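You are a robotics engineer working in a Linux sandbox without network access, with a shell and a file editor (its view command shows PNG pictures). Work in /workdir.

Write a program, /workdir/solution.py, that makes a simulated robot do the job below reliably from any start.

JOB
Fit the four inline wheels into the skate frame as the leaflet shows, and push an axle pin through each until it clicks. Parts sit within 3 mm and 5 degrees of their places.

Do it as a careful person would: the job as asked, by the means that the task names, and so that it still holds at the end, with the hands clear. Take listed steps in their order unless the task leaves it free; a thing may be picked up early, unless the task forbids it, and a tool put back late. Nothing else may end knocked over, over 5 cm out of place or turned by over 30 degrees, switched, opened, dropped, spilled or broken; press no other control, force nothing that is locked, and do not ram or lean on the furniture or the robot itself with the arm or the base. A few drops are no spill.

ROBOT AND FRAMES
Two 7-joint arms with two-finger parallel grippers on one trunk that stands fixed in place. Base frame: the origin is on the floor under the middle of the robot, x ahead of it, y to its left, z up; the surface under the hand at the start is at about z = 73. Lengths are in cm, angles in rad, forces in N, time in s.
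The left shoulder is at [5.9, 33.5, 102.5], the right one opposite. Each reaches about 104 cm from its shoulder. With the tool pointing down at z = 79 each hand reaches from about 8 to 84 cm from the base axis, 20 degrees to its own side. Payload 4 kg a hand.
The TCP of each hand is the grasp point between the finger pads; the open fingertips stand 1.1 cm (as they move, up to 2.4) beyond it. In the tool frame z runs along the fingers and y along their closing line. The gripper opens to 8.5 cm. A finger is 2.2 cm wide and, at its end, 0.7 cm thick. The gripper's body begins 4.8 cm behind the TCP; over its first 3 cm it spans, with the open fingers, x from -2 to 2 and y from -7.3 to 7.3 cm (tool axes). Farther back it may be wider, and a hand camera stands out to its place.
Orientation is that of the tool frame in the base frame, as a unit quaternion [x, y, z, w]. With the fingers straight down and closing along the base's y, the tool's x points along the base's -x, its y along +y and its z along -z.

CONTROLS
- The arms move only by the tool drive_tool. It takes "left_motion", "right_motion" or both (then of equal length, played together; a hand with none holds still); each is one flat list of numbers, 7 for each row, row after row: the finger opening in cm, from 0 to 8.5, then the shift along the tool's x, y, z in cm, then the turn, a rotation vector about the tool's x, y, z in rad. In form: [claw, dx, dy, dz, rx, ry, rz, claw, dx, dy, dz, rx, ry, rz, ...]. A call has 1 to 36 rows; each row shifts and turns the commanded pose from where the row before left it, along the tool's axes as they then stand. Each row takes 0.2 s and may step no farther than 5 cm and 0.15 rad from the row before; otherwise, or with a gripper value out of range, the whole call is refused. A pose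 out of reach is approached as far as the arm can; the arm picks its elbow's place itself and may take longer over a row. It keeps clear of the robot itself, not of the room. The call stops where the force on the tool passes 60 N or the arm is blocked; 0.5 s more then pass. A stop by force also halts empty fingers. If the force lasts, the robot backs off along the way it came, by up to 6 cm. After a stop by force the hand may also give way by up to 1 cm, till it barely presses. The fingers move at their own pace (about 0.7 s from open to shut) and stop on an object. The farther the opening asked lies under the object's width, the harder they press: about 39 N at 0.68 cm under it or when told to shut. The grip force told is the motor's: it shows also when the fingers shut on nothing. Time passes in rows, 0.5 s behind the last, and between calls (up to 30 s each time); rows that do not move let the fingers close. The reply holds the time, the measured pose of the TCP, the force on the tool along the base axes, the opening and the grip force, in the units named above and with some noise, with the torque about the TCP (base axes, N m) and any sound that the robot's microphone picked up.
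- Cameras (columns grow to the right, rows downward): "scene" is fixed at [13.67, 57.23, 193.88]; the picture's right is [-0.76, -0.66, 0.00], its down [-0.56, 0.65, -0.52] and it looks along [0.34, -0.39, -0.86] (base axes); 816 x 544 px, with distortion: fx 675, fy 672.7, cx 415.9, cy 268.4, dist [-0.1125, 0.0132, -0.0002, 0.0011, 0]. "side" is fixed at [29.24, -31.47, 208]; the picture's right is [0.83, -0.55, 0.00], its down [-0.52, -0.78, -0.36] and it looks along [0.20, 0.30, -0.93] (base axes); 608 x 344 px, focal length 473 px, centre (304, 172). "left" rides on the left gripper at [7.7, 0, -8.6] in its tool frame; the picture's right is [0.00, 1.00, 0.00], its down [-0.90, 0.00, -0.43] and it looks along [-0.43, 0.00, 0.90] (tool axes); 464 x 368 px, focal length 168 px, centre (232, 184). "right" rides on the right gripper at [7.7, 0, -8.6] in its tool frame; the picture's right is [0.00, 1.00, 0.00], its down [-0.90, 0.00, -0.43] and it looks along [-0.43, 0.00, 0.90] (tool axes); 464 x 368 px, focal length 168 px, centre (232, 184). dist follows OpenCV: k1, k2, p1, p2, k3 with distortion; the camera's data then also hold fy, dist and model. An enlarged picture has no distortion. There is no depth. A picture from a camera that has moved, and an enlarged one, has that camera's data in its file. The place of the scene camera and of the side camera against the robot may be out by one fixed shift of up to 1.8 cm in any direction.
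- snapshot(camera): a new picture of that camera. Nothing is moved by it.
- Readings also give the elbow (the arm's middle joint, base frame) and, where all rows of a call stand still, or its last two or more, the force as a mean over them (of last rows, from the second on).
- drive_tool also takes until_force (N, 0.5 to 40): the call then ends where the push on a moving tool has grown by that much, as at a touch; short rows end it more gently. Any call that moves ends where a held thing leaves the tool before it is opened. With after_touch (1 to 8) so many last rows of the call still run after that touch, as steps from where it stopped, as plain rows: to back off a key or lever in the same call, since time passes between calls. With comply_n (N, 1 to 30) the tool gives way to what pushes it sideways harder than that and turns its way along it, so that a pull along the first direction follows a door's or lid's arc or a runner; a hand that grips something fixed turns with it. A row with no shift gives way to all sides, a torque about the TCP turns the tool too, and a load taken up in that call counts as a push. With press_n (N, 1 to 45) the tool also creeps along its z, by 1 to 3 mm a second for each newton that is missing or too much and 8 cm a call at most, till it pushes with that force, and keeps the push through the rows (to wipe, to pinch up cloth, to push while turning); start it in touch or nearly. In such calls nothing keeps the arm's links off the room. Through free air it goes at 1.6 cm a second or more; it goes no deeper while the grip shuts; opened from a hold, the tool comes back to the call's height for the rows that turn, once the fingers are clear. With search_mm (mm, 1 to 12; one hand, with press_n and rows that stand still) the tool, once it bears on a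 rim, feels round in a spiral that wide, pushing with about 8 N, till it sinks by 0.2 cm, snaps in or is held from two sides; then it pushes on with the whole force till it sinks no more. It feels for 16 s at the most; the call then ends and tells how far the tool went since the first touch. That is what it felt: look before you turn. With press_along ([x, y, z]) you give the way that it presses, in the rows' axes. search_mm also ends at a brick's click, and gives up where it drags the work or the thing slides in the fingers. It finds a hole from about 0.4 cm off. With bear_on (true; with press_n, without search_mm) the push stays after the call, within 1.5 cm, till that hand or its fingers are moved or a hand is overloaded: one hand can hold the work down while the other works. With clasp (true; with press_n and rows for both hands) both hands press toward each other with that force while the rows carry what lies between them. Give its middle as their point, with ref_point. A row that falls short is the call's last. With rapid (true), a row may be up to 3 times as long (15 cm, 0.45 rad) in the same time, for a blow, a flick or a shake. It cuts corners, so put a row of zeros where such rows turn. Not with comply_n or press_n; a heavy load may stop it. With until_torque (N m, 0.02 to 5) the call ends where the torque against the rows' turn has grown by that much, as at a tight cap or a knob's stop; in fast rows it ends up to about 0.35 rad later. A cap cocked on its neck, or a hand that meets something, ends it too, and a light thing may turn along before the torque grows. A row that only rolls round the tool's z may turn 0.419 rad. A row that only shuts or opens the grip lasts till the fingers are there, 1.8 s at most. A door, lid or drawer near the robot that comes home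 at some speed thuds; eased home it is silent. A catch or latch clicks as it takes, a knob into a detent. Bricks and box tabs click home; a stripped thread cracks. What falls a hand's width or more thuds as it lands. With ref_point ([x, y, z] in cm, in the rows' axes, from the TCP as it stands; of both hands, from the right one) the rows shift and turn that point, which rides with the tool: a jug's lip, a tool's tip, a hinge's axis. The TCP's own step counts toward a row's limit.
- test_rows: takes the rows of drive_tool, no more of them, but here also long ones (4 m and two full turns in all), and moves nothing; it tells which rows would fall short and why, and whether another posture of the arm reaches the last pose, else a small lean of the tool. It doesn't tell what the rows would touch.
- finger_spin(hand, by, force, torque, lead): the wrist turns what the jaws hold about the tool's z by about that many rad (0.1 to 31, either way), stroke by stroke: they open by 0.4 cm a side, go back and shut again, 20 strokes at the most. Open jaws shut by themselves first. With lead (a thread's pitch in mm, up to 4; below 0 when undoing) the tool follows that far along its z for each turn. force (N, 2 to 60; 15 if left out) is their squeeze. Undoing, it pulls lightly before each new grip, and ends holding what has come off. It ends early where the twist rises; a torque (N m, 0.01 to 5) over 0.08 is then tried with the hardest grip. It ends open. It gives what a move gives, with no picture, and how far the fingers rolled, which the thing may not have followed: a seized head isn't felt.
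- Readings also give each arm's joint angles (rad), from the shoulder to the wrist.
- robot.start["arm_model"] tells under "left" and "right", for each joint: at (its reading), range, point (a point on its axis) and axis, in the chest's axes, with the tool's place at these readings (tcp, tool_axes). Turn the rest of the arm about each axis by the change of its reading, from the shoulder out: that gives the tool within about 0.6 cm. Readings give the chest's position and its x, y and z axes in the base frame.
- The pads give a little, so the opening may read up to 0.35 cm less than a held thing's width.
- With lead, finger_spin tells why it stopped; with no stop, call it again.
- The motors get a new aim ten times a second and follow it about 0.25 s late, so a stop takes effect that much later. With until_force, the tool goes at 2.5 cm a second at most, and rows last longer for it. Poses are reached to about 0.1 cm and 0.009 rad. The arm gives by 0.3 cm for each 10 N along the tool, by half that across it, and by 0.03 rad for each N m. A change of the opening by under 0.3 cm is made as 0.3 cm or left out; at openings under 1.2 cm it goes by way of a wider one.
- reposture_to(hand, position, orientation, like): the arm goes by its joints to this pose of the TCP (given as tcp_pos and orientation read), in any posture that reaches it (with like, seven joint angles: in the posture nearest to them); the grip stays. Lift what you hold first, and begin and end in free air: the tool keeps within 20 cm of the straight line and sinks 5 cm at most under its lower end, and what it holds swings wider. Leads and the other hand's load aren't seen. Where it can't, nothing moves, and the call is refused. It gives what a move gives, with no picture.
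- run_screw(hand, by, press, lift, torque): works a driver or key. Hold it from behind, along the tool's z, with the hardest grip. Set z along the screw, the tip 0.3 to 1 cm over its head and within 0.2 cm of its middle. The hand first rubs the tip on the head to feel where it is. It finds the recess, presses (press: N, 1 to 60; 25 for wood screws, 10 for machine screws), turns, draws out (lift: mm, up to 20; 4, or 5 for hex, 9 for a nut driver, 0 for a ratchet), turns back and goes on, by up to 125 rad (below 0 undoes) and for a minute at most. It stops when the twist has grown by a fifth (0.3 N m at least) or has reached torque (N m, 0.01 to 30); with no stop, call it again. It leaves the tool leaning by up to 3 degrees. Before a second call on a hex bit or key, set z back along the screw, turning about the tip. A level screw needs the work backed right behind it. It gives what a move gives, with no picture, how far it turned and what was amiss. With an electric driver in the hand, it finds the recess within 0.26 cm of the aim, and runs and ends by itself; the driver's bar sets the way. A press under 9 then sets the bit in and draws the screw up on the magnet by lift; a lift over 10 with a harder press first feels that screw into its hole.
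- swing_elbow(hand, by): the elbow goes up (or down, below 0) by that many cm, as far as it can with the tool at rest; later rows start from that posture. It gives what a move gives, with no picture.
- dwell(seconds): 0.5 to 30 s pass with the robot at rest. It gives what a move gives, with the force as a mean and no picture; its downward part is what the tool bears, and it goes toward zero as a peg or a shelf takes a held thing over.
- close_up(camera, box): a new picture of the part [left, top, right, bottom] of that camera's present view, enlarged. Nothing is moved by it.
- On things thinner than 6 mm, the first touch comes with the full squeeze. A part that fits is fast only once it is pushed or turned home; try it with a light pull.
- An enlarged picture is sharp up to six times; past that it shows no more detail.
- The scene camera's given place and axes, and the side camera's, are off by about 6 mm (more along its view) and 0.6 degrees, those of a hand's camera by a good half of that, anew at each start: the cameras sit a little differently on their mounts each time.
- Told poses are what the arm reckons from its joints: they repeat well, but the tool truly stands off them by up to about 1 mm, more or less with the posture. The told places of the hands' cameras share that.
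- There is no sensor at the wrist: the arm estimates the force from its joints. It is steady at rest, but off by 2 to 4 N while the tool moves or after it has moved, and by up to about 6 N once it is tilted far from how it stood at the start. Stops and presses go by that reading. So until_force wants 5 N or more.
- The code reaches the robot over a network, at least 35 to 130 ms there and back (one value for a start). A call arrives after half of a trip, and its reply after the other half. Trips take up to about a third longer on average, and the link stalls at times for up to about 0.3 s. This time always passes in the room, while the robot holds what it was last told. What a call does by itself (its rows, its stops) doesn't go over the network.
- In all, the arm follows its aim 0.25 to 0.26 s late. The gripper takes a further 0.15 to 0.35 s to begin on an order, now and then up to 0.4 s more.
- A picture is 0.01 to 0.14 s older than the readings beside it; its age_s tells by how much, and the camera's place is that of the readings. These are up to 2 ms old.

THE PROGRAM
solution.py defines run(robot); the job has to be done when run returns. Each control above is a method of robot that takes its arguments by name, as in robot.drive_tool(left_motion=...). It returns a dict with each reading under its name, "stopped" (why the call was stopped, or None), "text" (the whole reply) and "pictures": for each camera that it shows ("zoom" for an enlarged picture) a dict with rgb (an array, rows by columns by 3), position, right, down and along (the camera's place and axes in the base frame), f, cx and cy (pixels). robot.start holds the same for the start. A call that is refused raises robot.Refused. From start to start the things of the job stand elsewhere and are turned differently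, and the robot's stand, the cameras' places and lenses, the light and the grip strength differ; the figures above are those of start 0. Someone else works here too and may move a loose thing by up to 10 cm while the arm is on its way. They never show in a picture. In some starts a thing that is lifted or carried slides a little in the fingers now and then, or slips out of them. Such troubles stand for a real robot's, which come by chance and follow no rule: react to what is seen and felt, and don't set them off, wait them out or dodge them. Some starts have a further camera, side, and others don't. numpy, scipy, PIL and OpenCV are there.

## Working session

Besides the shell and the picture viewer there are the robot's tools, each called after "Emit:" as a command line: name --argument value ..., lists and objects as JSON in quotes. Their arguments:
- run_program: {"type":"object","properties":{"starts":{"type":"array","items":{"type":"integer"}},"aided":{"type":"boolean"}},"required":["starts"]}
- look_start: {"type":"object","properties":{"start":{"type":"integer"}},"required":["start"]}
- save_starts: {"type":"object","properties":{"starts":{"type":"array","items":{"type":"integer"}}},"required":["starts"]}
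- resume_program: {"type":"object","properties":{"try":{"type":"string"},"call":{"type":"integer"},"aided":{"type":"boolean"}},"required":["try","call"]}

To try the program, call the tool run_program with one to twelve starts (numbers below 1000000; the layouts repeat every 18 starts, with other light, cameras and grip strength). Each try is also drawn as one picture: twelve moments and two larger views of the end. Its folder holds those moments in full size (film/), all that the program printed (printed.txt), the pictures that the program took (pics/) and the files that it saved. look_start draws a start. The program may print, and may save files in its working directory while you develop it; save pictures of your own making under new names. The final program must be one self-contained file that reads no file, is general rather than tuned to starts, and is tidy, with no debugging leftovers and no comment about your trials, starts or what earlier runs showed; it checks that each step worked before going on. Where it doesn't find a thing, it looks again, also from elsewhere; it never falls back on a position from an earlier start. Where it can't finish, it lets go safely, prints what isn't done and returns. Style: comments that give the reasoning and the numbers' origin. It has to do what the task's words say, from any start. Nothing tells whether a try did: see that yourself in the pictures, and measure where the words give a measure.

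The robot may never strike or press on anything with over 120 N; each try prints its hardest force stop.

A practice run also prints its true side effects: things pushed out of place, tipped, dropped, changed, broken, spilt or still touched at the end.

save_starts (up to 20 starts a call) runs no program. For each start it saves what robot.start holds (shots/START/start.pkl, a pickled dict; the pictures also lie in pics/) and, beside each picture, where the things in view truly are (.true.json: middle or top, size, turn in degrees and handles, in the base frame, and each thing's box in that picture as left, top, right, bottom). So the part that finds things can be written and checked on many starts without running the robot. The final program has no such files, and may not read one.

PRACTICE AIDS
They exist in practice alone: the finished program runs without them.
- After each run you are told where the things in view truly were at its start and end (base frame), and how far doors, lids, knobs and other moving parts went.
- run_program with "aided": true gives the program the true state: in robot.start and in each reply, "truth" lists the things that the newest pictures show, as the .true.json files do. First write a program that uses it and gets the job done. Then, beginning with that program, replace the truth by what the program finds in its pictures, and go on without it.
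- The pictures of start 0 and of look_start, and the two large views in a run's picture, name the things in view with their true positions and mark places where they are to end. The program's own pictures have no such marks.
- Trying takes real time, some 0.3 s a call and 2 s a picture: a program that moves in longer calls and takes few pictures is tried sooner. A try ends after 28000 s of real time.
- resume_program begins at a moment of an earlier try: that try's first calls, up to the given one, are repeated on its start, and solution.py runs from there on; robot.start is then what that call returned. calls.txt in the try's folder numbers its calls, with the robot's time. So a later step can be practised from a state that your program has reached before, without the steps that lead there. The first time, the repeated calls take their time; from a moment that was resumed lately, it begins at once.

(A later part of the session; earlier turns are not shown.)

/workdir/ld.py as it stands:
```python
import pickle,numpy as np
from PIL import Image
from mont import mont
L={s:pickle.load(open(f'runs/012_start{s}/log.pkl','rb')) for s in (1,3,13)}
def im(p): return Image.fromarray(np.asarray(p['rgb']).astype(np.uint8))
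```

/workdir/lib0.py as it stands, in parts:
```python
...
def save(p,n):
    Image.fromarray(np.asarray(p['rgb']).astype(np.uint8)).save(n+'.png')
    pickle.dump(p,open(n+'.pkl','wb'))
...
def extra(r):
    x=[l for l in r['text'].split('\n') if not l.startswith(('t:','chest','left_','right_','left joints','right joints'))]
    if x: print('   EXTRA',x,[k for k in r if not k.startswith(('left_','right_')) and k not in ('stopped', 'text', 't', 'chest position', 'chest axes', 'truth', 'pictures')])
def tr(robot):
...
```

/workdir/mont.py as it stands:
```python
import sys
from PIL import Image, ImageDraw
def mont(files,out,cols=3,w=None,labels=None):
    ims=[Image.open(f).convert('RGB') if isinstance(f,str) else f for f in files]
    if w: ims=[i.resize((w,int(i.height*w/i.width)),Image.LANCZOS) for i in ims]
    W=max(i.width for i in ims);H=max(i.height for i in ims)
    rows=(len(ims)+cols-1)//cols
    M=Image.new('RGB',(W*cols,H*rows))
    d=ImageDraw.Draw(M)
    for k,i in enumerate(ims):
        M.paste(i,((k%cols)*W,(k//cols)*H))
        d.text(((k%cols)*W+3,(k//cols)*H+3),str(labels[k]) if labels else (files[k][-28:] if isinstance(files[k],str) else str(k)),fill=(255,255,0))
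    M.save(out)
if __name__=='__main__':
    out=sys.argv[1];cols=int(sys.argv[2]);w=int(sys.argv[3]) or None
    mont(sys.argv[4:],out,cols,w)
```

View /workdir/v/a.png

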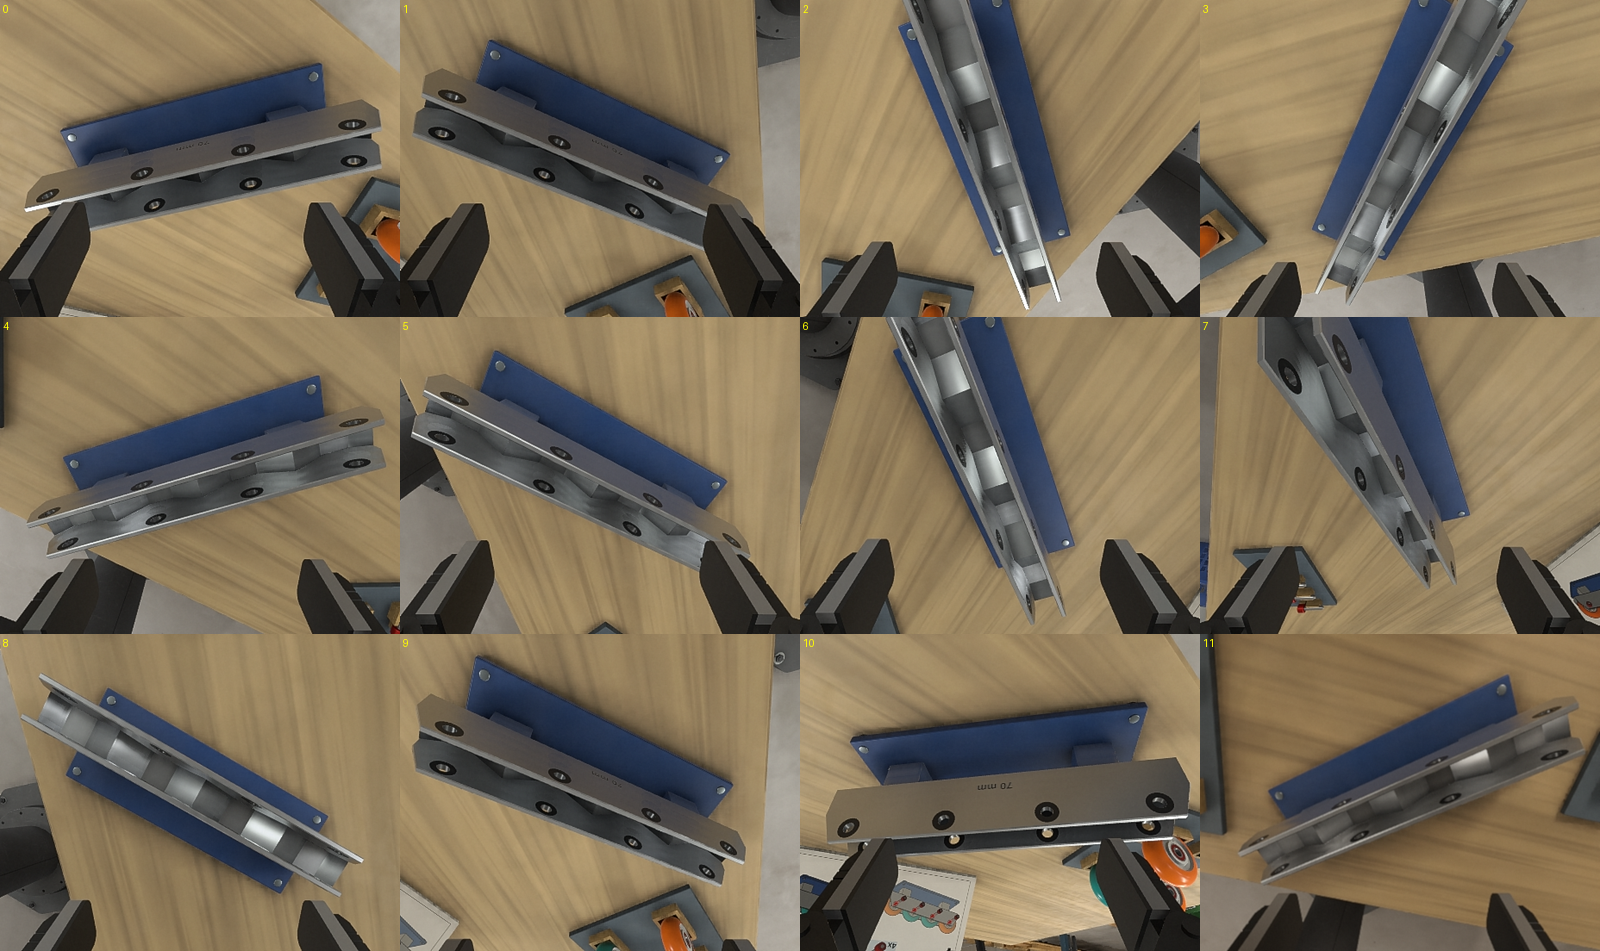

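```bash
cd /workdir && cat > ba.py <<'EOF'
import numpy as np,cv2,pickle
from ld import *
from scipy.optimize import least_squares
from scipy.spatial.transform import Rotation as Rot
from scipy.ndimage import map_coordinates,gaussian_filter1d
from PIL import ImageDraw
def cam(p,e):
    R=np.array([p['right'],p['down'],p['along']]).T
    return np.array(p['position'])+R@e[:3], R@Rot.from_rotvec(e[3:6]).as_matrix()
def proj(p,X,e):
    c,R=cam(p,e);d=(X-c)@R
    return np.stack([p['cx']+p['f']*d[...,0]/d[...,2],p['cy']+p['f']*d[...,1]/d[...,2]],-1)
def chan(p,k):
    if k not in p:
        a=cv2.GaussianBlur(p['rgb'].astype(np.float32),(0,0),.7)+4
        s=a.sum(2)
        p[k]={'blue':(a[...,2]-a[...,0])/s*3,'dark':-s/200}[k]
    return p[k]
def edges(img,uv,n,reach):
    t=np.arange(-reach-1,reach+1.01,.5)
    tg=np.stack([-n[:,1],n[:,0]],1)
    prof=0
    for o in(-1,0,1):
        q=uv[:,None]+t[None,:,None]*n[:,None]+o*tg[:,None]-.5
        prof=prof+map_coordinates(img,[q[...,1],q[...,0]],order=1,mode='nearest')/3
    d=-gaussian_filter1d(prof,1.2,axis=1,order=1,mode='nearest')*2
    k=d[:,1:-1].argmax(1)+1;i=np.arange(len(k))
    a,b,c=d[i,k-1],d[i,k],d[i,k+1]
    off=t[k]+.25*(a-c)/np.minimum(a-2*b+c,-1e-9)
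    H,W=img.shape
    ok=(b>=a)&(b>=c)&(uv[:,0]>3)&(uv[:,0]<W-3)&(uv[:,1]>3)&(uv[:,1]<H-3)
    return off,np.where(ok,b,0)
def hull(uv,n):
    h=cv2.convexHull(uv.astype(np.float32),returnPoints=False)[:,0]
    h2=np.roll(h,-1);d=uv[h2]-uv[h];l=np.linalg.norm(d,axis=1);c=np.r_[0,np.cumsum(l)]
    s=(np.arange(n)+.5)/n*c[-1];k=np.searchsorted(c,s)-1;w=(s-c[k])/l[k]
    nn=np.stack([d[k,1],-d[k,0]],1)/l[k,None]
    pts=uv[h[k]]+w[:,None]*d[k]
    nn*=np.sign(((pts-uv.mean(0))*nn).sum(1))[:,None]
    return h[k],h2[k],w,nn
th=np.linspace(0,2*np.pi,48,endpoint=False)
G0=dict(pitch=7.5,zh=80.6,wo=1.62,wi=1.28,ro=.86,pl=12.,pw=4.5,pt=73.9,pb=73.3)
def bodies(fr,G):
    x,y,yaw=fr
    a=np.array([np.cos(yaw),np.sin(yaw),0]);n=np.array([-a[1],a[0],0]);o=np.array([x,y,0]);z=np.array([0,0,1.])
    B={'plate':np.array([o+i*G['pl']*a+j*G['pw']*n+zz*z for i in(-1,1) for j in(-1,1) for zz in(G['pt'],G['pb'])])}
    for k in range(4):
        for nm,w in((2,G['wo']),(-2,-G['wo']),(1,G['wi']),(-1,-G['wi'])):
            B[k,nm]=o+G['zh']*z+a*(k-1.5)*G['pitch']+n*w+G['ro']*(np.cos(th)[:,None]*a+np.sin(th)[:,None]*z)
    return B
def observe(p,e,fr,G,reach):
    B=bodies(fr,G);c,_=cam(p,e);side=(c[:2]-fr[:2])@[-np.sin(fr[2]),np.cos(fr[2])];out=[]
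    for k,X in B.items():
        if k!='plate':
            if abs(side)<4.5 or k[1] not in((2,-1) if side>0 else(-2,1)): continue
        uv=proj(p,X,e)
        i,j,w,n=hull(uv,160 if k=='plate' else 24)
        q=uv[i]*(1-w[:,None])+uv[j]*w[:,None]
        off,st=edges(chan(p,'blue' if k=='plate' else 'dark'),q,n,reach)
        ok=st>(.12 if k=='plate' else .08)
        if k=='plate':
            o=q+n*(off[:,None]+4); ok&=map_coordinates(chan(p,'blue'),[o[:,1],o[:,0]],order=1)<-.25
        if ok.sum(): out.append((k,i[ok],j[ok],w[ok],n[ok],((q+n*off[:,None])*n).sum(1)[ok],(q+n*off[:,None])[ok]))
    return out
def resid(p,e,B,obs):
    r=[]
    for k,i,j,w,n,d,_ in obs:
        uv=proj(p,B[k],e);q=uv[i]*(1-w[:,None])+uv[j]*w[:,None]
        r.append((q*n).sum(1)-d)
    return np.concatenate(r) if r else np.zeros(0)
def coarse(p):
    m=(chan(p,'blue')>.55).astype(np.uint8);v,u=np.nonzero(m);c,R=cam(p,np.zeros(6))
    d=np.stack([(u+.5-p['cx'])/p['f'],(v+.5-p['cy'])/p['f'],np.ones(len(u))],1)@R.T
    X=c+d*((73.9-c[2])/d[:,2])[:,None];return X
if __name__=='__main__':
    sets=[];E={}
    for s in (1,3,13):
        t=[t for t in L[s]['truth'] if 'frame' in t['name']][0]
        for h in('left','right'):
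            for k in range(11):
                if f'{h}_v{k}' not in L[s]: continue
                p=L[s][f'{h}_v{k}'];best=None
                for f0 in [(t['centre'][0],t['centre'][1],np.radians(t['yaw']))]+([(55.3,-.3,np.radians(134))] if s==3 else []):
                    fr=np.array(f0)
                    for reach in(16,8,4,3):
                        obs=observe(p,np.zeros(6),fr,G0,reach)
                        if not obs: break
                        r=least_squares(lambda x:resid(p,np.zeros(6),bodies(x,G0),obs),fr,loss='cauchy',f_scale=reach/4);fr=r.x
                    n=(abs(r.fun)<2).sum() if obs else 0
                    if best is None or n>best[0]: best=(n,fr,f0)
                print(s,h,k,best[0],np.round(best[1][:2],2),round(np.degrees(best[1][2]),2))
                sets.append((s,h,k,best[2]))
    pickle.dump(sets,open('v/sets.pkl','wb'))
EOF
python3 ba.py
```

```text
1 left 0 209 [54.03  4.24] -41.08
1 left 1 193 [54.13  4.33] -41.17
1 left 2 121 [53.74  4.5 ] -41.22
1 left 3 120 [53.56  4.49] -41.2
1 left 4 230 [53.7   4.16] -41.1
1 left 5 218 [53.58  4.04] -41.08
1 left 6 120 [53.92  3.78] -41.21
1 left 7 204 [53.77  4.01] -41.06
1 left 8 127 [53.53  4.11] -41.15
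1 left 9 226 [54.1   4.29] -41.22
1 left 10 153 [54.03  4.29] -41.22
1 right 0 93 [54.05  4.57] -40.08
1 right 1 239 [54.24  4.47] -40.55
1 right 2 243 [54.27  4.27] -40.5
1 right 3 291 [54.07  4.13] -40.48
1 right 4 87 [53.85  4.06] -40.0
1 right 5 232 [53.66  4.13] -40.64
1 right 6 241 [53.55  4.33] -40.79
1 right 7 213 [53.63  4.33] -40.77
1 right 8 79 [53.61  4.22] -40.62
1 right 9 233 [54.18  4.51] -40.49
1 right 10 49 [53.42  4.95] -40.62
3 left 0 216 [57.35  4.25] 136.26
3 left 1 198 [57.27  4.41] 135.34
3 left 2 95 [57.38  4.38] 135.89
3 left 3 96 [57.1   4.42] 135.76
3 left 4 258 [57.25  4.35] 135.89
3 left 5 224 [57.31  4.28] 135.8
3 left 6 104 [57.18  4.34] 135.82
3 left 7 236 [57.41  4.29] 135.7
3 left 8 91 [57.25  4.1 ] 135.75
3 left 9 222 [57.31  4.44] 135.47
3 left 10 224 [57.31  4.27] 135.77
3 right 0 132 [55.3  -0.53] 133.82
3 right 1 261 [55.19 -0.55] 133.94
3 right 2 248 [55.03 -0.43] 134.16
3 right 3 245 [55.03 -0.18] 134.11
3 right 4 195 [ 5.519e+01 -5.000e-02] 133.77
3 right 5 100 [55.44 -0.11] 133.59
3 right 6 275 [55.51 -0.21] 133.77
3 right 7 185 [55.5  -0.22] 133.82
3 right 8 259 [ 5.542e+01 -4.000e-02] 133.93
3 right 9 270 [55.13 -0.52] 133.8
3 right 10 93 [55.27 -0.55] 133.52
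13 left 0 217 [54.83 -7.12] -51.74
13 left 1 184 [54.68 -7.12] -51.74
13 left 2 100 [54.42 -7.01] -51.79
13 left 3 72 [54.26 -7.14] -52.3
13 left 4 253 [54.42 -7.4 ] -52.2
13 left 5 232 [54.67 -7.49] -52.2
13 left 6 91 [54.83 -7.39] -51.66
13 left 7 76 [54.57 -7.22] -52.68
13 left 8 72 [54.57 -7.58] -52.33
13 left 9 225 [54.63 -6.95] -52.4
13 left 10 231 [54.83 -6.95] -52.32
13 right 0 114 [54.14 -7.11] -51.94
13 right 1 278 [54.29 -7.28] -52.29
13 right 2 268 [54.3  -7.19] -52.27
13 right 3 264 [54.39 -7.06] -52.32
13 right 4 115 [54.65 -7.22] -52.04
13 right 5 117 [54.69 -7.27] -52.35
13 right 6 223 [54.65 -7.3 ] -52.44
13 right 7 235 [54.63 -7.25] -52.53
13 right 8 132 [54.63 -7.14] -52.47
13 right 9 268 [54.3  -7.25] -52.24
13 right 10 51 [54.44 -7.4 ] -52.2
```

```bash
cd /workdir && cat > ba2.py <<'EOF'
from ba import *
sets=pickle.load(open('v/sets.pkl','rb'))
cams=sorted({(s,h) for s,h,k,f in sets});frs=sorted({(s,f) for s,h,k,f in sets})
keys=list(G0)
x=np.r_[[G0[k] for k in keys],np.ravel([f for s,f in frs]),np.zeros(6*len(cams))]
def un(x):
    G=dict(zip(keys,x[:9]));F=x[9:9+3*len(frs)].reshape(-1,3);E=x[9+3*len(frs):].reshape(-1,6);return G,F,E
V=[(L[s][f'{h}_v{k}'],cams.index((s,h)),frs.index((s,f))) for s,h,k,f in sets]
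for reach in(12,8,5,3,2):
    G,F,E=un(x)
    O=[observe(p,E[c],F[f],G,reach) for p,c,f in V]
    def res(x):
        G,F,E=un(x);B=[bodies(f,G) for f in F]
        return np.concatenate([resid(p,E[c],B[f],o) for (p,c,f),o in zip(V,O)]+[(E/[.3,.3,.3,.006,.006,.006]).ravel()*.5])
    r=least_squares(res,x,loss='cauchy',f_scale=max(.7,reach/4),max_nfev=15,x_scale='jac');x=r.x
    print(reach,len(r.fun),np.median(abs(r.fun)))
G,F,E=un(x)
print({k:round(v,3) for k,v in G.items()});print(np.round(F[:,:2],3),np.degrees(F[:,2]))
for c,e in zip(cams,E): print(c,np.round(e[:3],3),np.round(np.degrees(e[3:]),3))
pickle.dump((cams,E,G,frs,F),open('v/ba.pkl','wb'))
ims=[]
for (p,c,f),o in list(zip(V,O))[::6]:
    I=im(p).resize((928,736));d=ImageDraw.Draw(I)
    for ob in o:
        for u,v in ob[-1]*2: d.ellipse([u-1,v-1,u+1,v+1],fill=(255,0,0))
    ims.append(I)
mont(ims[:6],'v/a.png',3,600)
EOF
time python3 ba2.py
```

```text
12 13448 0.8513976125678013
8 13949 0.6947612643875232
5 14020 0.6088685994554872
3 13955 0.46413946037452547
2 13831 0.4392864150979108
{'pitch': np.float64(7.521), 'zh': np.float64(80.547), 'wo': np.float64(1.652), 'wi': np.float64(1.238), 'ro': np.float64(0.854), 'pl': np.float64(12.002), 'pw': np.float64(4.467), 'pt': np.float64(73.747), 'pb': np.float64(73.28)}
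[[53.93   4.268]
 [55.273 -0.308]
 [57.295  4.319]
 [54.574 -7.227]] [-40.63664038 133.80828625 135.92161655 -52.04513653]
(1, 'left') [ 0.141 -0.398  0.373] [-0.166  0.195 -0.637]
(1, 'right') [-0.169 -0.021 -0.241] [-0.483 -0.235  0.06 ]
(3, 'left') [-0.124  0.083 -0.189] [ 0.265  0.325 -0.012]
(3, 'right') [ 0.026 -0.188  0.001] [0.088 0.313 0.137]
(13, 'left') [-0.262 -0.327 -0.324] [-0.3    0.502 -0.084]
(13, 'right') [ 0.177 -0.312 -0.159] [-0.51   0.167 -0.247]
real	0m42.493s
user	0m50.394s
sys	0m0.332s
```

```bash
cd /workdir && cat > fg.py <<'EOF'
from ba import *
cams,E,G,frs,F=pickle.load(open('v/ba.pkl','rb'))
def tool(p): return np.array(p['tcp']),Rot.from_quat(p['quat']).as_matrix()
def camtool(p,e):
    c,R=cam(p,e);t,T=tool(p);return T.T@(c-t),T.T@R
if __name__=='__main__':
    for (s,h) in cams:
        out=[]
        for k in ['f','fb','v0','v3','v5','v7','v8','v9']:
            c,R=camtool(L[s][h+'_'+k],np.zeros(6));out.append(np.r_[c,R[:,2],L[s][h+'_'+k]['f']])
        print(s,h,np.round(np.mean(out,0),4),np.round(np.std(out,0),4))
    p=L[3]['right_fb'];print({k:v for k,v in p.items() if k not in('rgb','dark','blue')})
    p=L[1]['left_fb'];print({k:v for k,v in p.items() if k not in('rgb','dark','blue')})
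    c,R=camtool(p,np.zeros(6));print(c,R)
    a=p['rgb'].astype(float);a=255*(a/255)**.6
    I=Image.fromarray(a.astype(np.uint8)).resize((464*3,368*3),Image.BICUBIC);d=ImageDraw.Draw(I)
    for u in range(0,464,20): d.line([u*3,0,u*3,8],fill=(255,0,0));d.text((u*3+2,8),str(u),fill=(255,0,0))
    for v in range(0,368,20): d.line([0,v*3,8,v*3],fill=(255,0,0));d.text((10,v*3),str(v),fill=(255,0,0))
    I.save('v/a.png')
EOF
python3 fg.py
```

```text
1 left [ 7.68670e+00  9.00000e-03 -8.65250e+00 -4.30000e-01  3.00000e-04
  9.02800e-01  3.15125e+02] [3.40000e-02 4.54000e-02 2.10000e-02 3.00000e-04 8.00000e-04 2.00000e-04
 6.00305e+01]
1 right [ 7.684200e+00  3.100000e-03 -8.557500e+00 -4.304000e-01  1.200000e-03
  9.026000e-01  3.156375e+02] [5.17000e-02 5.97000e-02 1.04000e-02 6.00000e-04 8.00000e-04 3.00000e-04
 6.02116e+01]
3 left [ 7.688500e+00  1.140000e-02 -8.648500e+00 -4.304000e-01 -2.000000e-04
  9.026000e-01  3.150375e+02] [5.58000e-02 3.02000e-02 2.07000e-02 1.20000e-03 1.60000e-03 6.00000e-04
 5.99668e+01]
3 right [ 7.702200e+00  1.100000e-03 -8.558500e+00 -4.300000e-01 -5.000000e-04
  9.028000e-01  3.153875e+02] [7.44000e-02 2.97000e-02 1.20000e-02 1.40000e-03 1.80000e-03 7.00000e-04
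 6.01983e+01]
13 left [ 7.68760e+00 -4.00000e-03 -8.62310e+00 -4.31200e-01 -4.00000e-04
  9.02300e-01  3.14975e+02] [3.56000e-02 2.82000e-02 3.17000e-02 1.40000e-03 1.00000e-03 7.00000e-04
 5.96845e+01]
13 right [ 7.703300e+00 -5.800000e-03 -8.546300e+00 -4.303000e-01  1.300000e-03
  9.027000e-01  3.156625e+02] [9.58000e-02 6.79000e-02 3.50000e-02 9.00000e-04 1.60000e-03 4.00000e-04
 6.02236e+01]
{'position': array([ 59.24, -44.71,  96.64]), 'right': array([ 0.9315,  0.3635, -0.0053]), 'down': array([ 0.3298, -0.8388,  0.433 ]), 'along': array([ 0.1529, -0.4052, -0.9014]), 'f': 319.6, 'cx': 232.0, 'cy': 18.1, 'age_s': 0.045, 'tcp': [62.06, -51.99, 88.1], 'quat': [0.564, 0.826, -0.002, 0.001], 'open': 8.52}
{'position': array([59.15, 44.98, 96.66]), 'right': array([-0.9342,  0.357 ,  0.0024]), 'down': array([0.3242, 0.8455, 0.4243]), 'along': array([ 0.1495,  0.3972, -0.9055]), 'f': 319.6, 'cx': 232.0, 'cy': 18.1, 'age_s': 0.027, 'tcp': [61.92, 52.09, 87.98], 'quat': [-0.567, 0.824, -0.001, -0.003], 'open': 8.5}
[ 7.68297955  0.06175488 -8.63338934] [[ 3.86915215e-04 -9.02930559e-01 -4.29890194e-01]
 [ 1.00009191e+00  6.66006647e-05  7.12339639e-04]
 [-6.44333941e-04 -4.29793881e-01  9.02907666e-01]]
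```

View /workdir/v/a.png

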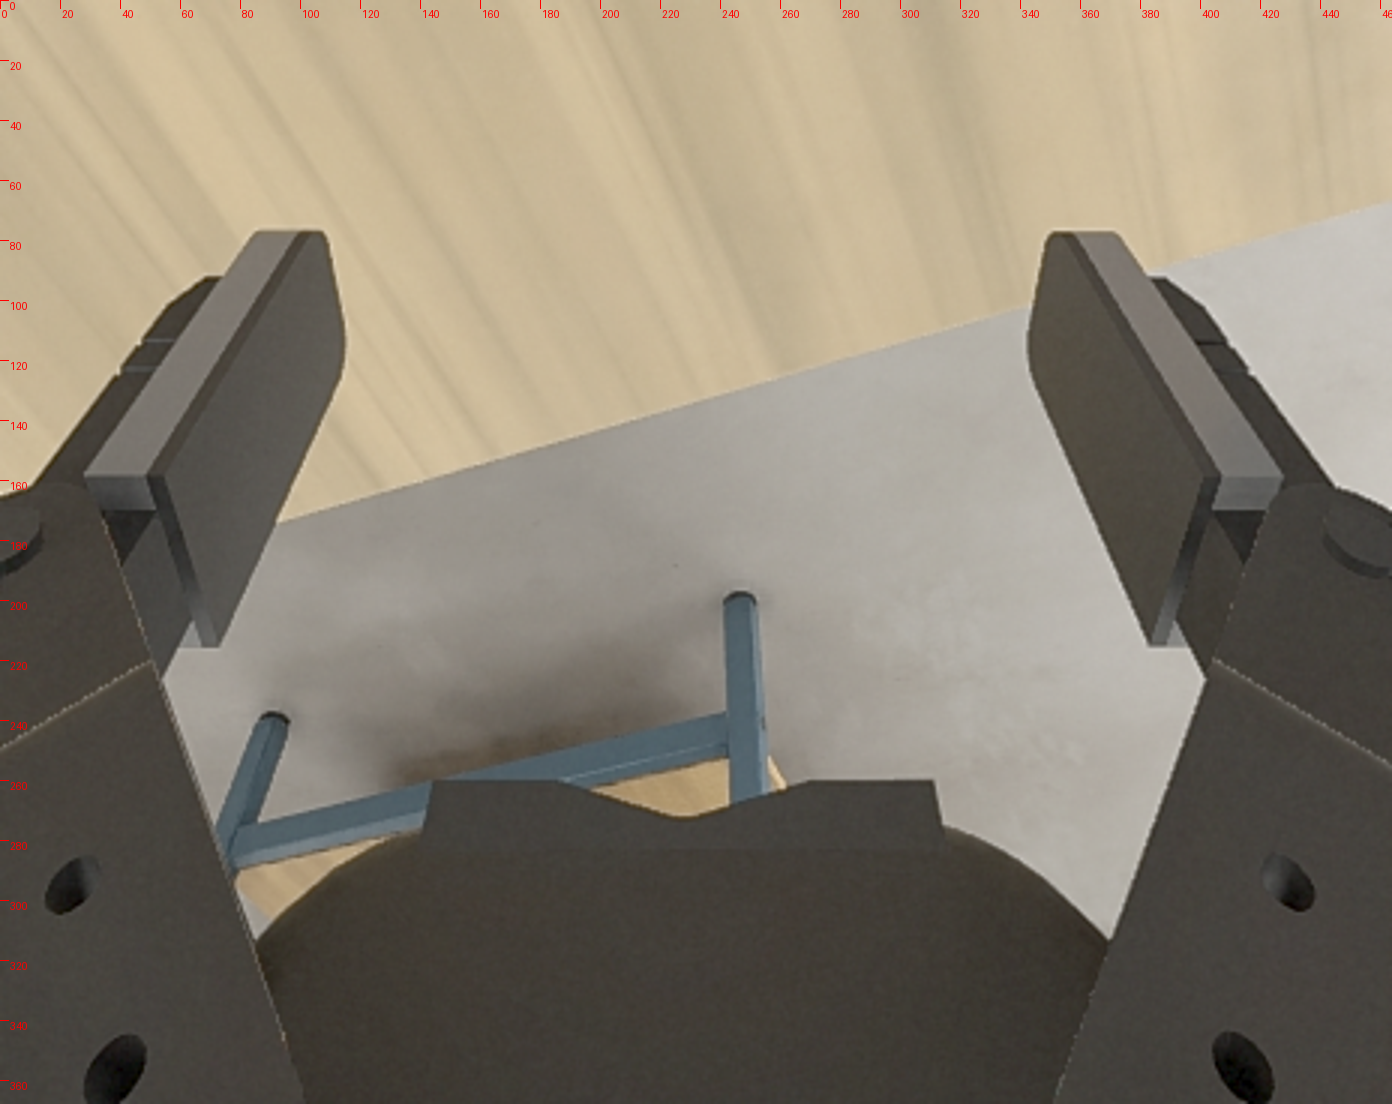

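```bash
cd /workdir && cat > fg2.py <<'EOF'
from ba import *
import sys
cams,E,G,frs,F=pickle.load(open('v/ba.pkl','rb'))
a=np.radians(25.47)
R0=np.array([[0,1,0],[-np.cos(a),0,-np.sin(a)],[-np.sin(a),0,np.cos(a)]]).T;C0=np.array([7.69,0,-8.6])
def T(p):
    q=dict(p);q.update(position=C0,right=R0[:,0],down=R0[:,1],along=R0[:,2]);return q
p0=T(L[1]['left_fb']);e0=E[cams.index((1,'left'))]
def back(uv,ax,val):
    c,R=cam(p0,e0);d=R@[(uv[0]-p0['cx'])/p0['f'],(uv[1]-p0['cy'])/p0['f'],1];return c+d*(val-c[ax])/d[ax]
# (from,to,axis,value): dark on the right hand side when walking from->to in the picture
SEG=[((352,77),(369,77),0,.98),((374,80),(380,89),0,1.1),((343.5,108),(347.5,85),2,1.1),((382,210),(347,135),0,-1.1),
((419,128),(441,158),0,.7),((356,352),(400,232),0,1.95),((272,260),(307,260),2,-6.38),((311,263),(313,272),0,3.2),((236,270.5),(265,261.5),2,-6.38),
((319,277),(336,284),0,3.),((346,292),(364,308),0,3.)]
S=np.array([[back(a,k,v),back(b,k,v)] for a,b,k,v in SEG])
print(np.round(S.reshape(-1,6),2))
for s in np.array([[back(a,k,v),back(b,k,v)] for a,b,k,v in [((384,215),(390,215),0,-1.1),((406,158),(427,158),0,1.1),((406,158),(357,79),0,1.1)]]): print(np.round(s.ravel(),2))
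EOF
python3 fg2.py
```

```text
[[ 0.98  4.57  1.47  0.98  5.19  1.48]
 [ 1.1   5.21  1.14  1.1   5.22  0.64]
 [-0.15  4.33  1.1   0.9   4.3   1.1 ]
 [-1.1   4.59 -2.13 -1.1   4.5   0.73]
 [ 0.7   5.93 -0.73  0.7   5.95 -1.84]
 [ 1.95  1.89 -6.14  1.95  3.23 -4.56]
 [ 4.57  0.55 -6.38  4.57  0.88 -6.38]
 [ 3.2   1.23 -5.7   3.2   1.23 -5.81]
 [ 4.39  0.22 -6.38  4.54  0.49 -6.38]
 [ 3.    1.34 -5.77  3.    1.54 -5.84]
 [ 3.    1.65 -5.93  3.    1.82 -6.09]]
[-1.1   4.59 -2.27 -1.1   4.76 -2.27]
[ 1.1   4.71 -2.19  1.1   5.26 -2.19]
[ 1.1   4.71 -2.19  1.1   4.63  1.19]
```

```bash
cd /workdir && cat > fg3.py <<'EOF'
from ba import *
import sys
cams,E,G,frs,F=pickle.load(open('v/ba.pkl','rb'))
a=np.radians(25.47)
R0=np.array([[0,1,0],[-np.cos(a),0,-np.sin(a)],[-np.sin(a),0,np.cos(a)]]).T;C0=np.array([7.69,0,-8.6])
def T(p):
    q=dict(p);q.update(position=C0,right=R0[:,0],down=R0[:,1],along=R0[:,2]);return q
def tip(o): return 1.1+np.sqrt(5.749**2-(3.7-(8.54-o)/2)**2)-4.4
def pad(o,s,g):
    t,r,l,dz,dy,hw=g
    an=np.linspace(0,np.pi/2,8);z=tip(o)+dz
    xz=[(k*(hw-r+r*np.cos(b)),z-r+r*np.sin(b)) for k in(-1,1) for b in an]+[(hw,z-l),(-hw,z-l)]
    return np.array([[x,s*(o/2+dy+y),z] for x,z in xz for y in(0,t)])
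def obs(p,e,g,reach):
    out=[]
    for s in(-1,1):
        X=pad(p['open'],s,g);uv=proj(p,X,e);i,j,w,n=hull(uv,120);q=uv[i]*(1-w[:,None])+uv[j]*w[:,None];Q=X[i]*(1-w[:,None])+X[j]*w[:,None]
        off,st=edges(chan(p,'dark'),q,n,reach)
        ok=(st>.08)&((Q[:,2]>tip(p['open'])-1)|((Q[:,0]<-1)&(Q[:,2]>tip(p['open'])-3.5)))
        out.append((s,i[ok],j[ok],w[ok],n[ok],((q+n*off[:,None])*n).sum(1)[ok],(q+n*off[:,None])[ok]))
    return out
if __name__=='__main__':
  V=[(T(L[s][f'{h}_{k}']),c) for c,(s,h) in enumerate(cams) for k in('fb','fb2','fl','fr','o6.0','o4.5','o2.4','o1.6')]
  print([p['open'] for p,c in V[:8]])
  g0=np.array([.65,.5,3.75,0,0,1.1]);x=np.r_[g0,np.zeros(36)]
  for reach in(9,6,3,1.5,.8):
    e=x[6:].reshape(6,6)
    O=[obs(p,e[c],x[:6],int(reach*p['f']/168)) if reach<5 or p['f']<400 else [] for p,c in V]
    def res(x):
        e=x[6:].reshape(6,6)
        return np.concatenate([resid(p,e[c],{s:pad(p['open'],s,x[:6]) for s in(-1,1)},o) for (p,c),o in zip(V,O)]+[(e/[.3,.3,.3,.006,.006,.006]).ravel()*.5,(x[:6]-g0)/[1,1,.001,.0001,.1,.1]])
    r=least_squares(res,x,loss='cauchy',f_scale=max(.5,reach/2),max_nfev=15,x_scale='jac');x=r.x
    print(reach,len(r.fun),np.median(abs(r.fun)))
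  print(np.round(x[:6],3))
  for c,e,b in zip(cams,x[6:].reshape(6,6),E): print(c,np.round(e[:3],3),np.round(np.degrees(e[3:]),3),' diff',np.round(e[:3]-b[:3],3),np.round(np.degrees(e[3:]-b[3:]),3))
  ims=[]
  for (p,c),o in list(zip(V,O))[:8]:
    I=im(p).resize((928,736));d=ImageDraw.Draw(I)
    for ob in o:
        for u,v in ob[-1]*2: d.ellipse([u-1,v-1,u+1,v+1],fill=(255,0,0))
    for s in(-1,1):
        for u,v in proj(p,pad(p['open'],s,x[:6]),x[6:].reshape(6,6)[c])*2: d.ellipse([u-2,v-2,u+2,v+2],fill=(0,255,0))
    ims.append(I)
  mont([ims[i] for i in(0,2,3,4,5,7)],'v/a.png',3,600)
EOF
time python3 fg3.py
```

```text
[8.5, 8.5, 8.5, 8.5, 6.04, 4.52, 2.46, 1.64]
9 1487 0.21618634527371228
6 1475 0.10984918307710245
3 5130 0.1923343169065248
1.5 5117 0.1815080862916716
0.8 5115 0.1751850758181206
[ 0.65   0.5    3.75   0.    -0.004  1.094]
(1, 'left') [ 0.028 -0.006  0.387] [ 0.385  0.33  -0.167]  diff [-0.114  0.393  0.013] [0.551 0.135 0.47 ]
(1, 'right') [-0.161  0.054 -0.211] [-0.417 -0.284  0.263]  diff [0.008 0.075 0.03 ] [ 0.066 -0.049  0.203]
(3, 'left') [-0.008  0.094 -0.175] [0.199 0.109 0.081]  diff [0.116 0.012 0.014] [-0.066 -0.216  0.093]
(3, 'right') [ 0.038 -0.117 -0.004] [0.061 0.294 0.128]  diff [ 0.012  0.071 -0.005] [-0.027 -0.019 -0.01 ]
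(13, 'left') [-0.146 -0.227 -0.378] [-0.341  0.245  0.117]  diff [ 0.116  0.1   -0.054] [-0.042 -0.257  0.201]
(13, 'right') [ 0.233 -0.105 -0.073] [-0.344 -0.115  0.068]  diff [0.056 0.207 0.087] [ 0.166 -0.282  0.314]
real	0m11.806s
user	0m14.796s
sys	0m0.171s
```

View /workdir/v/a.png

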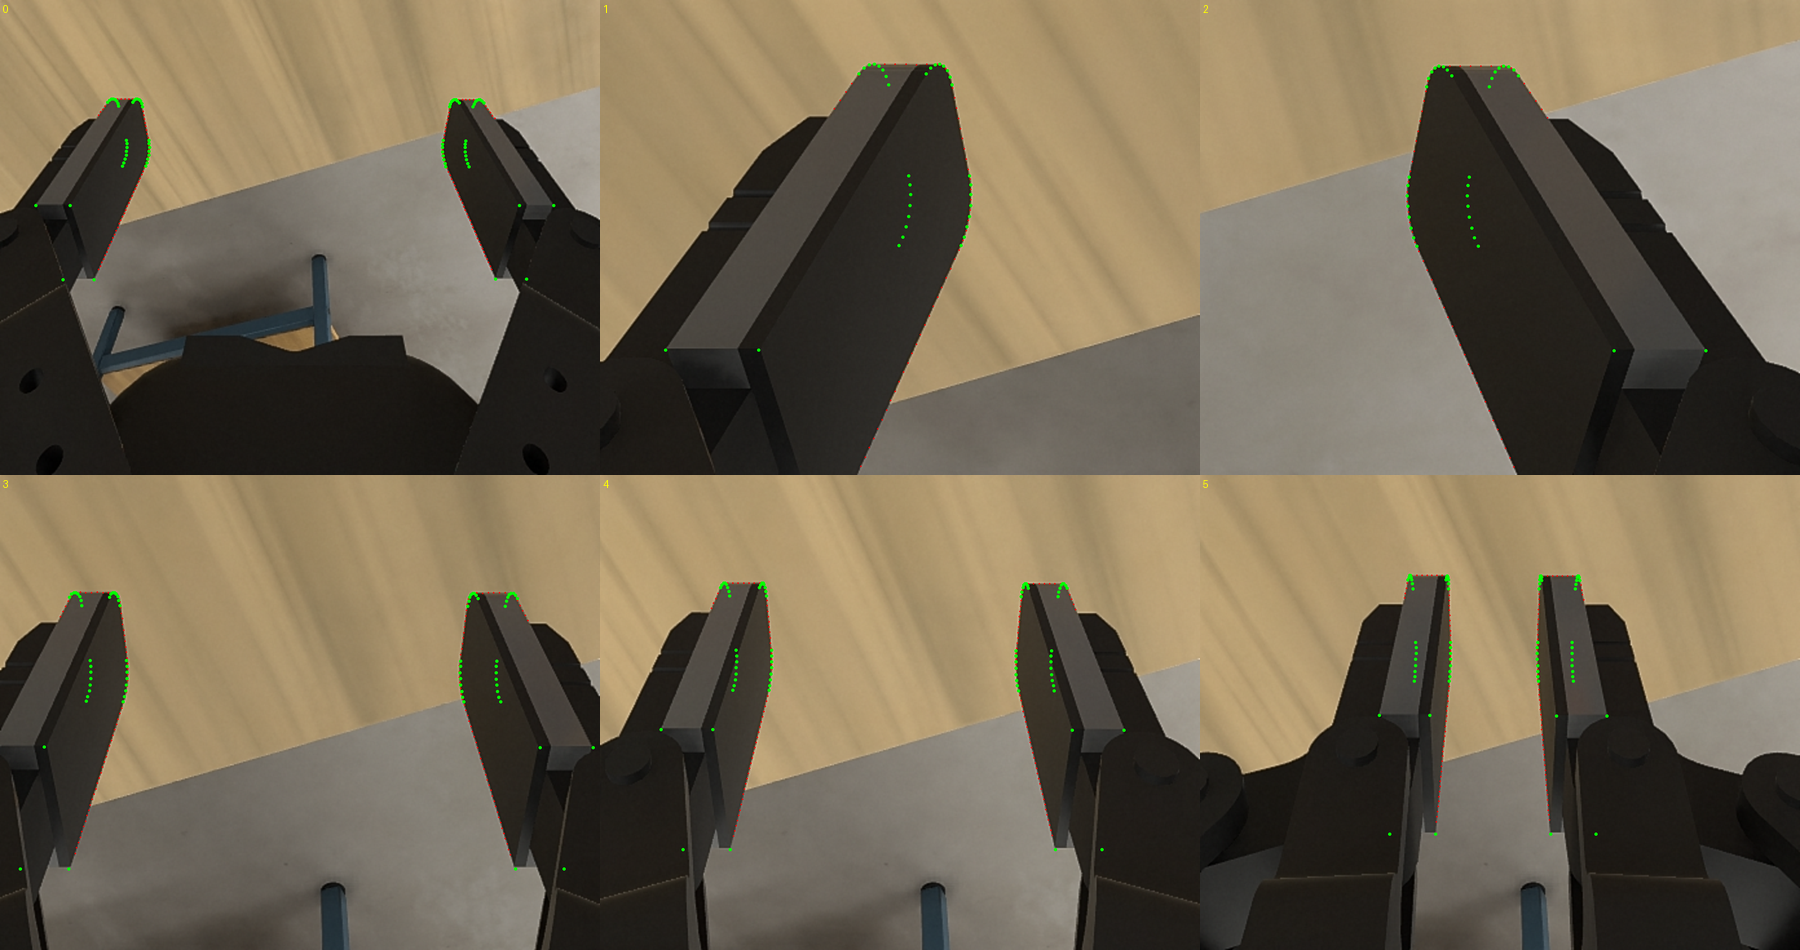

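```bash
cd /workdir && cat > fg4.py <<'EOF'
from fg3 import *
g=np.array([.65,.5,3.75,0,0,1.1])
V=[(T(L[s][f'{h}_{k}']),c) for c,(s,h) in enumerate(cams) for k in('fb','fb2','fl','fr','o6.0','o4.5','o2.4','o1.6')]
E1=np.array([[.028,-.006,.387,.385,.33,-.167],[-.161,.054,-.211,-.417,-.284,.263],[-.008,.094,-.175,.199,.109,.081],[.038,-.117,-.004,.061,.294,.128],[-.146,-.227,-.378,-.341,.245,.117],[.233,-.105,-.073,-.344,-.115,.068]]);E1[:,3:]=np.radians(E1[:,3:])
p0=V[0][0]
def back(uv,ax,val):
    c,R=cam(p0,E1[0]);d=R@[(uv[0]-p0['cx'])/p0['f'],(uv[1]-p0['cy'])/p0['f'],1];return c+d*(val-c[ax])/d[ax]
SEG=[((356,352),(400,232),0,1.95),((272,260),(307,260),2,-6.38),((311,263),(313,272),0,3.3),((236,270.5),(265,261.5),2,-6.38),((319,277),(336,284),0,3.3),((346,292),(364,308),0,3.3)]
S0=np.array([[back(a,k,v),back(b,k,v)] for a,b,k,v in SEG]);print(np.round(S0.reshape(-1,6),2))
w=np.linspace(0,1,10)[:,None]
def pts(S): return np.concatenate([(a*(1-w)+b*w)*[1,s,1] for s in(1,-1) for a,b in S])
def sobs(p,e,S,reach):
    uv=proj(p,pts(S),e).reshape(-1,10,2);d=uv[:,-1]-uv[:,0];d/=np.linalg.norm(d,axis=1)[:,None]
    n=np.stack([d[:,1],-d[:,0]],1);n[len(S):]*=-1;n=np.repeat(n,10,0);uv=uv.reshape(-1,2)
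    off,st=edges(chan(p,'dark'),uv,n,reach);ok=st>.08;q=uv+n*off[:,None]
    return ok,n[ok],(q*n).sum(1)[ok],q[ok]
x=np.r_[S0.ravel(),E1.ravel()];ns=S0.size
for reach in(5,3,1.5,1):
    S=x[:ns].reshape(-1,2,3);e=x[ns:].reshape(6,6)
    O=[obs(p,e[c],g,max(2,int(reach*p['f']/168))) for p,c in V]
    O2=[sobs(p,e[c],S,max(2,int(reach*p['f']/168))) if i%8<2 else None for i,(p,c) in enumerate(V)]
    def res(x):
        S=x[:ns].reshape(-1,2,3);e=x[ns:].reshape(6,6);P=pts(S)
        return np.concatenate([resid(p,e[c],{s:pad(p['open'],s,g) for s in(-1,1)},o) for (p,c),o in zip(V,O)]+[(e/[.3,.3,.3,.006,.006,.006]).ravel()*.5,(x[:ns]-S0.ravel())*2]+[(proj(p,P[o[0]],e[c])*o[1]).sum(1)-o[2] for (p,c),o in zip(V,O2) if o])
    r=least_squares(res,x,loss='cauchy',f_scale=max(.5,reach/2),max_nfev=25,x_scale='jac');x=r.x
    print(reach,len(r.fun),np.median(abs(r.fun)),np.median(abs(r.fun[-1000:])))
S=x[:ns].reshape(-1,2,3);E2=x[ns:].reshape(6,6)
print(np.round(S.reshape(-1,6),3))
for c,e,b,e1 in zip(cams,E2,E,E1): print(c,np.round(e[:3],3),np.round(np.degrees(e[3:]),3),' diff BA',np.round(e[:3]-b[:3],3),np.round(np.degrees(e[3:]-b[3:]),3),'diff pads',np.round(e[:3]-e1[:3],3),np.round(np.degrees(e[3:]-e1[3:]),2))
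pickle.dump((S,E2),open('v/fg4.pkl','wb'))
sets=pickle.load(open('v/sets.pkl','rb'))
for s,h,k,f in sets:
    p=L[s][f'{h}_v{k}'];e=E2[cams.index((s,h))];f0=F[frs.index((s,f))];fr=np.r_[f0,0]
    def B(x): return {k:v+[0,0,x[3]] for k,v in bodies(x[:3],G).items()}
    for reach in(8,4,2):
        o=observe(p,e,fr[:3],{**G,'zh':G['zh']+fr[3],'pt':G['pt']+fr[3],'pb':G['pb']+fr[3]},reach)
        r=least_squares(lambda x:resid(p,e,B(x),o),fr,loss='cauchy',f_scale=reach/4);fr=r.x
    print(s,h,k,len(r.fun),np.round(np.median(abs(r.fun)),2),np.round(fr[:2]-f0[:2],2),round(np.degrees(fr[2]-f0[2]),2),round(fr[3],2))
EOF
time python3 fg4.py
```

```text
[[ 1.95  1.65 -6.37  1.95  2.92 -4.88]
 [ 3.98  0.45 -6.38  3.98  0.8  -6.38]
 [ 3.3   0.99 -6.05  3.3   1.   -6.15]
 [ 3.8   0.1  -6.38  3.96  0.38 -6.38]
 [ 3.3   1.05 -6.2   3.3   1.23 -6.26]
 [ 3.3   1.32 -6.34  3.3   1.46 -6.48]]
5 6065 0.2395792581071987 0.3618464958173118
3 5490 0.23610884696243772 0.2894723042845584
1.5 5461 0.23362237215633286 0.26039439423965405
1 5464 0.2336469814042914 0.25896576043462005
[[ 1.583  2.303 -5.649  1.472  3.864 -3.814]
 [ 2.541  0.331 -5.669  1.912  0.759 -5.33 ]
 [ 0.027  1.737 -5.865 -3.96   2.339  5.779]
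 [ 3.26   1.072 -6.221  4.028  1.19  -6.1  ]
 [ 2.835  1.468 -6.027  2.99   1.03  -5.868]
 [ 3.175  1.167 -5.967  3.498  0.948 -6.643]]
(1, 'left') [0.024 0.045 0.344] [ 0.669  0.345 -0.173]  diff BA [-0.117  0.443 -0.029] [0.835 0.15  0.464] diff pads [-0.004  0.051 -0.043] [ 0.28  0.02 -0.01]
(1, 'right') [-0.237  0.121 -0.244] [-0.059  0.053  0.24 ]  diff BA [-0.068  0.142 -0.004] [0.424 0.288 0.18 ] diff pads [-0.076  0.067 -0.033] [ 0.36  0.34 -0.02]
(3, 'left') [-0.006  0.086 -0.183] [0.181 0.1   0.081]  diff BA [0.118 0.004 0.006] [-0.084 -0.225  0.093] diff pads [ 0.002 -0.008 -0.008] [-0.02 -0.01  0.  ]
(3, 'right') [ 0.04  -0.086 -0.014] [0.248 0.275 0.115]  diff BA [ 0.015  0.102 -0.015] [ 0.16  -0.037 -0.022] diff pads [ 0.002  0.031 -0.01 ] [ 0.19 -0.02 -0.01]
(13, 'left') [-0.133 -0.222 -0.39 ] [-0.293  0.188  0.121]  diff BA [ 0.129  0.106 -0.066] [ 0.007 -0.314  0.205] diff pads [ 0.013  0.005 -0.012] [ 0.05 -0.06  0.  ]
(13, 'right') [ 0.217 -0.085 -0.08 ] [-0.216 -0.042  0.071]  diff BA [0.041 0.227 0.079] [ 0.293 -0.208  0.318] diff pads [-0.016  0.02  -0.007] [0.13 0.07 0.  ]
1 left 0 255 0.12 [-0.14 -0.08] -0.31 0.05
1 left 1 234 0.11 [-0.11 -0.1 ] -0.17 0.09
1 left 2 123 0.09 [-0.08 -0.17] -0.23 0.1
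1 left 3 121 0.08 [-0.05 -0.14] -0.31 0.12
1 left 4 272 0.19 [-0.06 -0.09] -0.3 0.12
1 left 5 253 0.14 [-0.11 -0.08] -0.2 0.11
1 left 6 121 0.08 [-0.16 -0.  ] -0.23 0.15
1 left 7 246 0.14 [-0.04 -0.11] -0.21 0.16
1 left 8 137 0.08 [-0.1  -0.03] -0.29 0.12
1 left 9 276 0.17 [-0.1  -0.11] -0.16 0.09
1 left 10 254 0.38 [-0.1  -0.05] -0.29 0.09
1 right 0 123 0.1 [0.   0.16] -0.15 0.0
1 right 1 263 0.26 [0.05 0.06] -0.06 -0.0
1 right 2 273 0.26 [0.12 0.01] -0.16 0.06
1 right 3 310 0.24 [ 0.09 -0.05] -0.15 0.12
1 right 4 124 0.14 [ 0.08 -0.12] -0.15 -0.03
1 right 5 266 0.38 [-0.03 -0.05] -0.02 0.08
1 right 6 274 0.18 [-0.07  0.02] -0.13 0.02
1 right 7 285 0.32 [-0.    0.01] -0.16 0.01
1 right 8 137 0.07 [-0.09 -0.09] -0.17 -0.02
1 right 9 250 0.24 [0.07 0.12] 0.02 -0.0
1 right 10 100 0.13 [-0.18  0.31] 0.03 0.06
3 left 0 256 0.26 [ 0.02 -0.  ] -0.14 -0.01
3 left 1 239 0.25 [-0.01  0.07] -0.21 0.01
3 left 2 123 0.1 [-0.05  0.05] -0.12 0.02
3 left 3 124 0.11 [-0.05  0.02] -0.18 -0.01
3 left 4 273 0.18 [-0.04 -0.03] -0.15 0.04
3 left 5 241 0.22 [-0.   -0.03] -0.15 0.08
3 left 6 123 0.09 [ 0.06 -0.01] -0.14 -0.01
3 left 7 246 0.29 [0.09 0.02] -0.13 0.09
3 left 8 137 0.08 [-0.04 -0.02] -0.22 -0.05
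3 left 9 275 0.29 [0.   0.07] -0.2 -0.01
3 left 10 263 0.37 [-0.04 -0.04] -0.22 0.02
3 right 0 134 0.11 [-0.03  0.04] 0.06 0.01
3 right 1 264 0.15 [ 0.   -0.05] 0.07 -0.03
3 right 2 256 0.14 [-0.02 -0.05] 0.09 0.02
3 right 3 254 0.16 [-0.03 -0.  ] 0.07 0.02
3 right 4 206 0.21 [-0.01  0.02] 0.01 0.03
3 right 5 101 0.04 [0.01 0.  ] -0.01 0.05
3 right 6 116 0.08 [-0.06  0.06] 0.03 0.19
3 right 7 202 0.11 [0.03 0.01] -0.08 0.03
3 right 8 267 0.28 [0.   0.02] 0.03 0.06
3 right 9 272 0.14 [-0.03 -0.01] 0.03 -0.05
3 right 10 92 0.1 [-0.04  0.05] -0.14 0.1
13 left 0 275 0.36 [0.11 0.05] -0.28 0.06
13 left 1 248 0.33 [0.06 0.07] -0.35 0.03
13 left 2 127 0.09 [-0.    0.04] -0.25 0.07
13 left 3 130 0.09 [-0.    0.02] -0.28 0.04
13 left 4 274 0.18 [-0.04 -0.03] -0.27 0.08
13 left 5 253 0.19 [ 0.01 -0.06] -0.26 0.07
13 left 6 126 0.09 [ 0.1  -0.02] -0.24 0.06
13 left 7 78 0.14 [-0.08  0.18] -0.38 0.3
13 left 8 137 0.09 [-0.02 -0.03] -0.31 0.04
13 left 9 272 0.35 [0.06 0.06] -0.37 0.07
13 left 10 262 0.22 [0.04 0.01] -0.33 0.16
13 right 0 121 0.11 [-0.1   0.04] -0.3 -0.03
13 right 1 285 0.24 [-0.13  0.  ] -0.32 0.08
13 right 2 272 0.2 [-0.12 -0.05] -0.34 0.02
13 right 3 269 0.2 [-0.13 -0.05] -0.36 0.02
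13 right 4 121 0.09 [-0.15 -0.02] -0.39 -0.05
13 right 5 121 0.13 [-0.16  0.02] -0.37 0.11
13 right 6 254 0.36 [-0.08  0.03] -0.45 -0.01
13 right 7 268 0.22 [-0.14  0.03] -0.54 0.06
13 right 8 138 0.11 [-0.13 -0.03] -0.38 -0.04
13 right 9 282 0.22 [-0.1   0.01] -0.31 0.05
13 right 10 58 0.12 [-0.07 -0.02] -0.3 -0.03
real	0m28.470s
user	0m32.566s
sys	0m0.252s
```

```bash
cd /workdir
python3 -c "
import pickle,numpy as np
from PIL import Image
from mont import mont
S=[0,11,12,10,6,17]
ims=[];lab=[]
for s in S:
    st=pickle.load(open(f'shots/{s}/start.pkl','rb'))
    ims.append(Image.fromarray(st['pictures']['scene']['rgb']));lab.append(s)
mont(ims,'v/a.png',3,640,lab)
"
```

```text
(no output)
```

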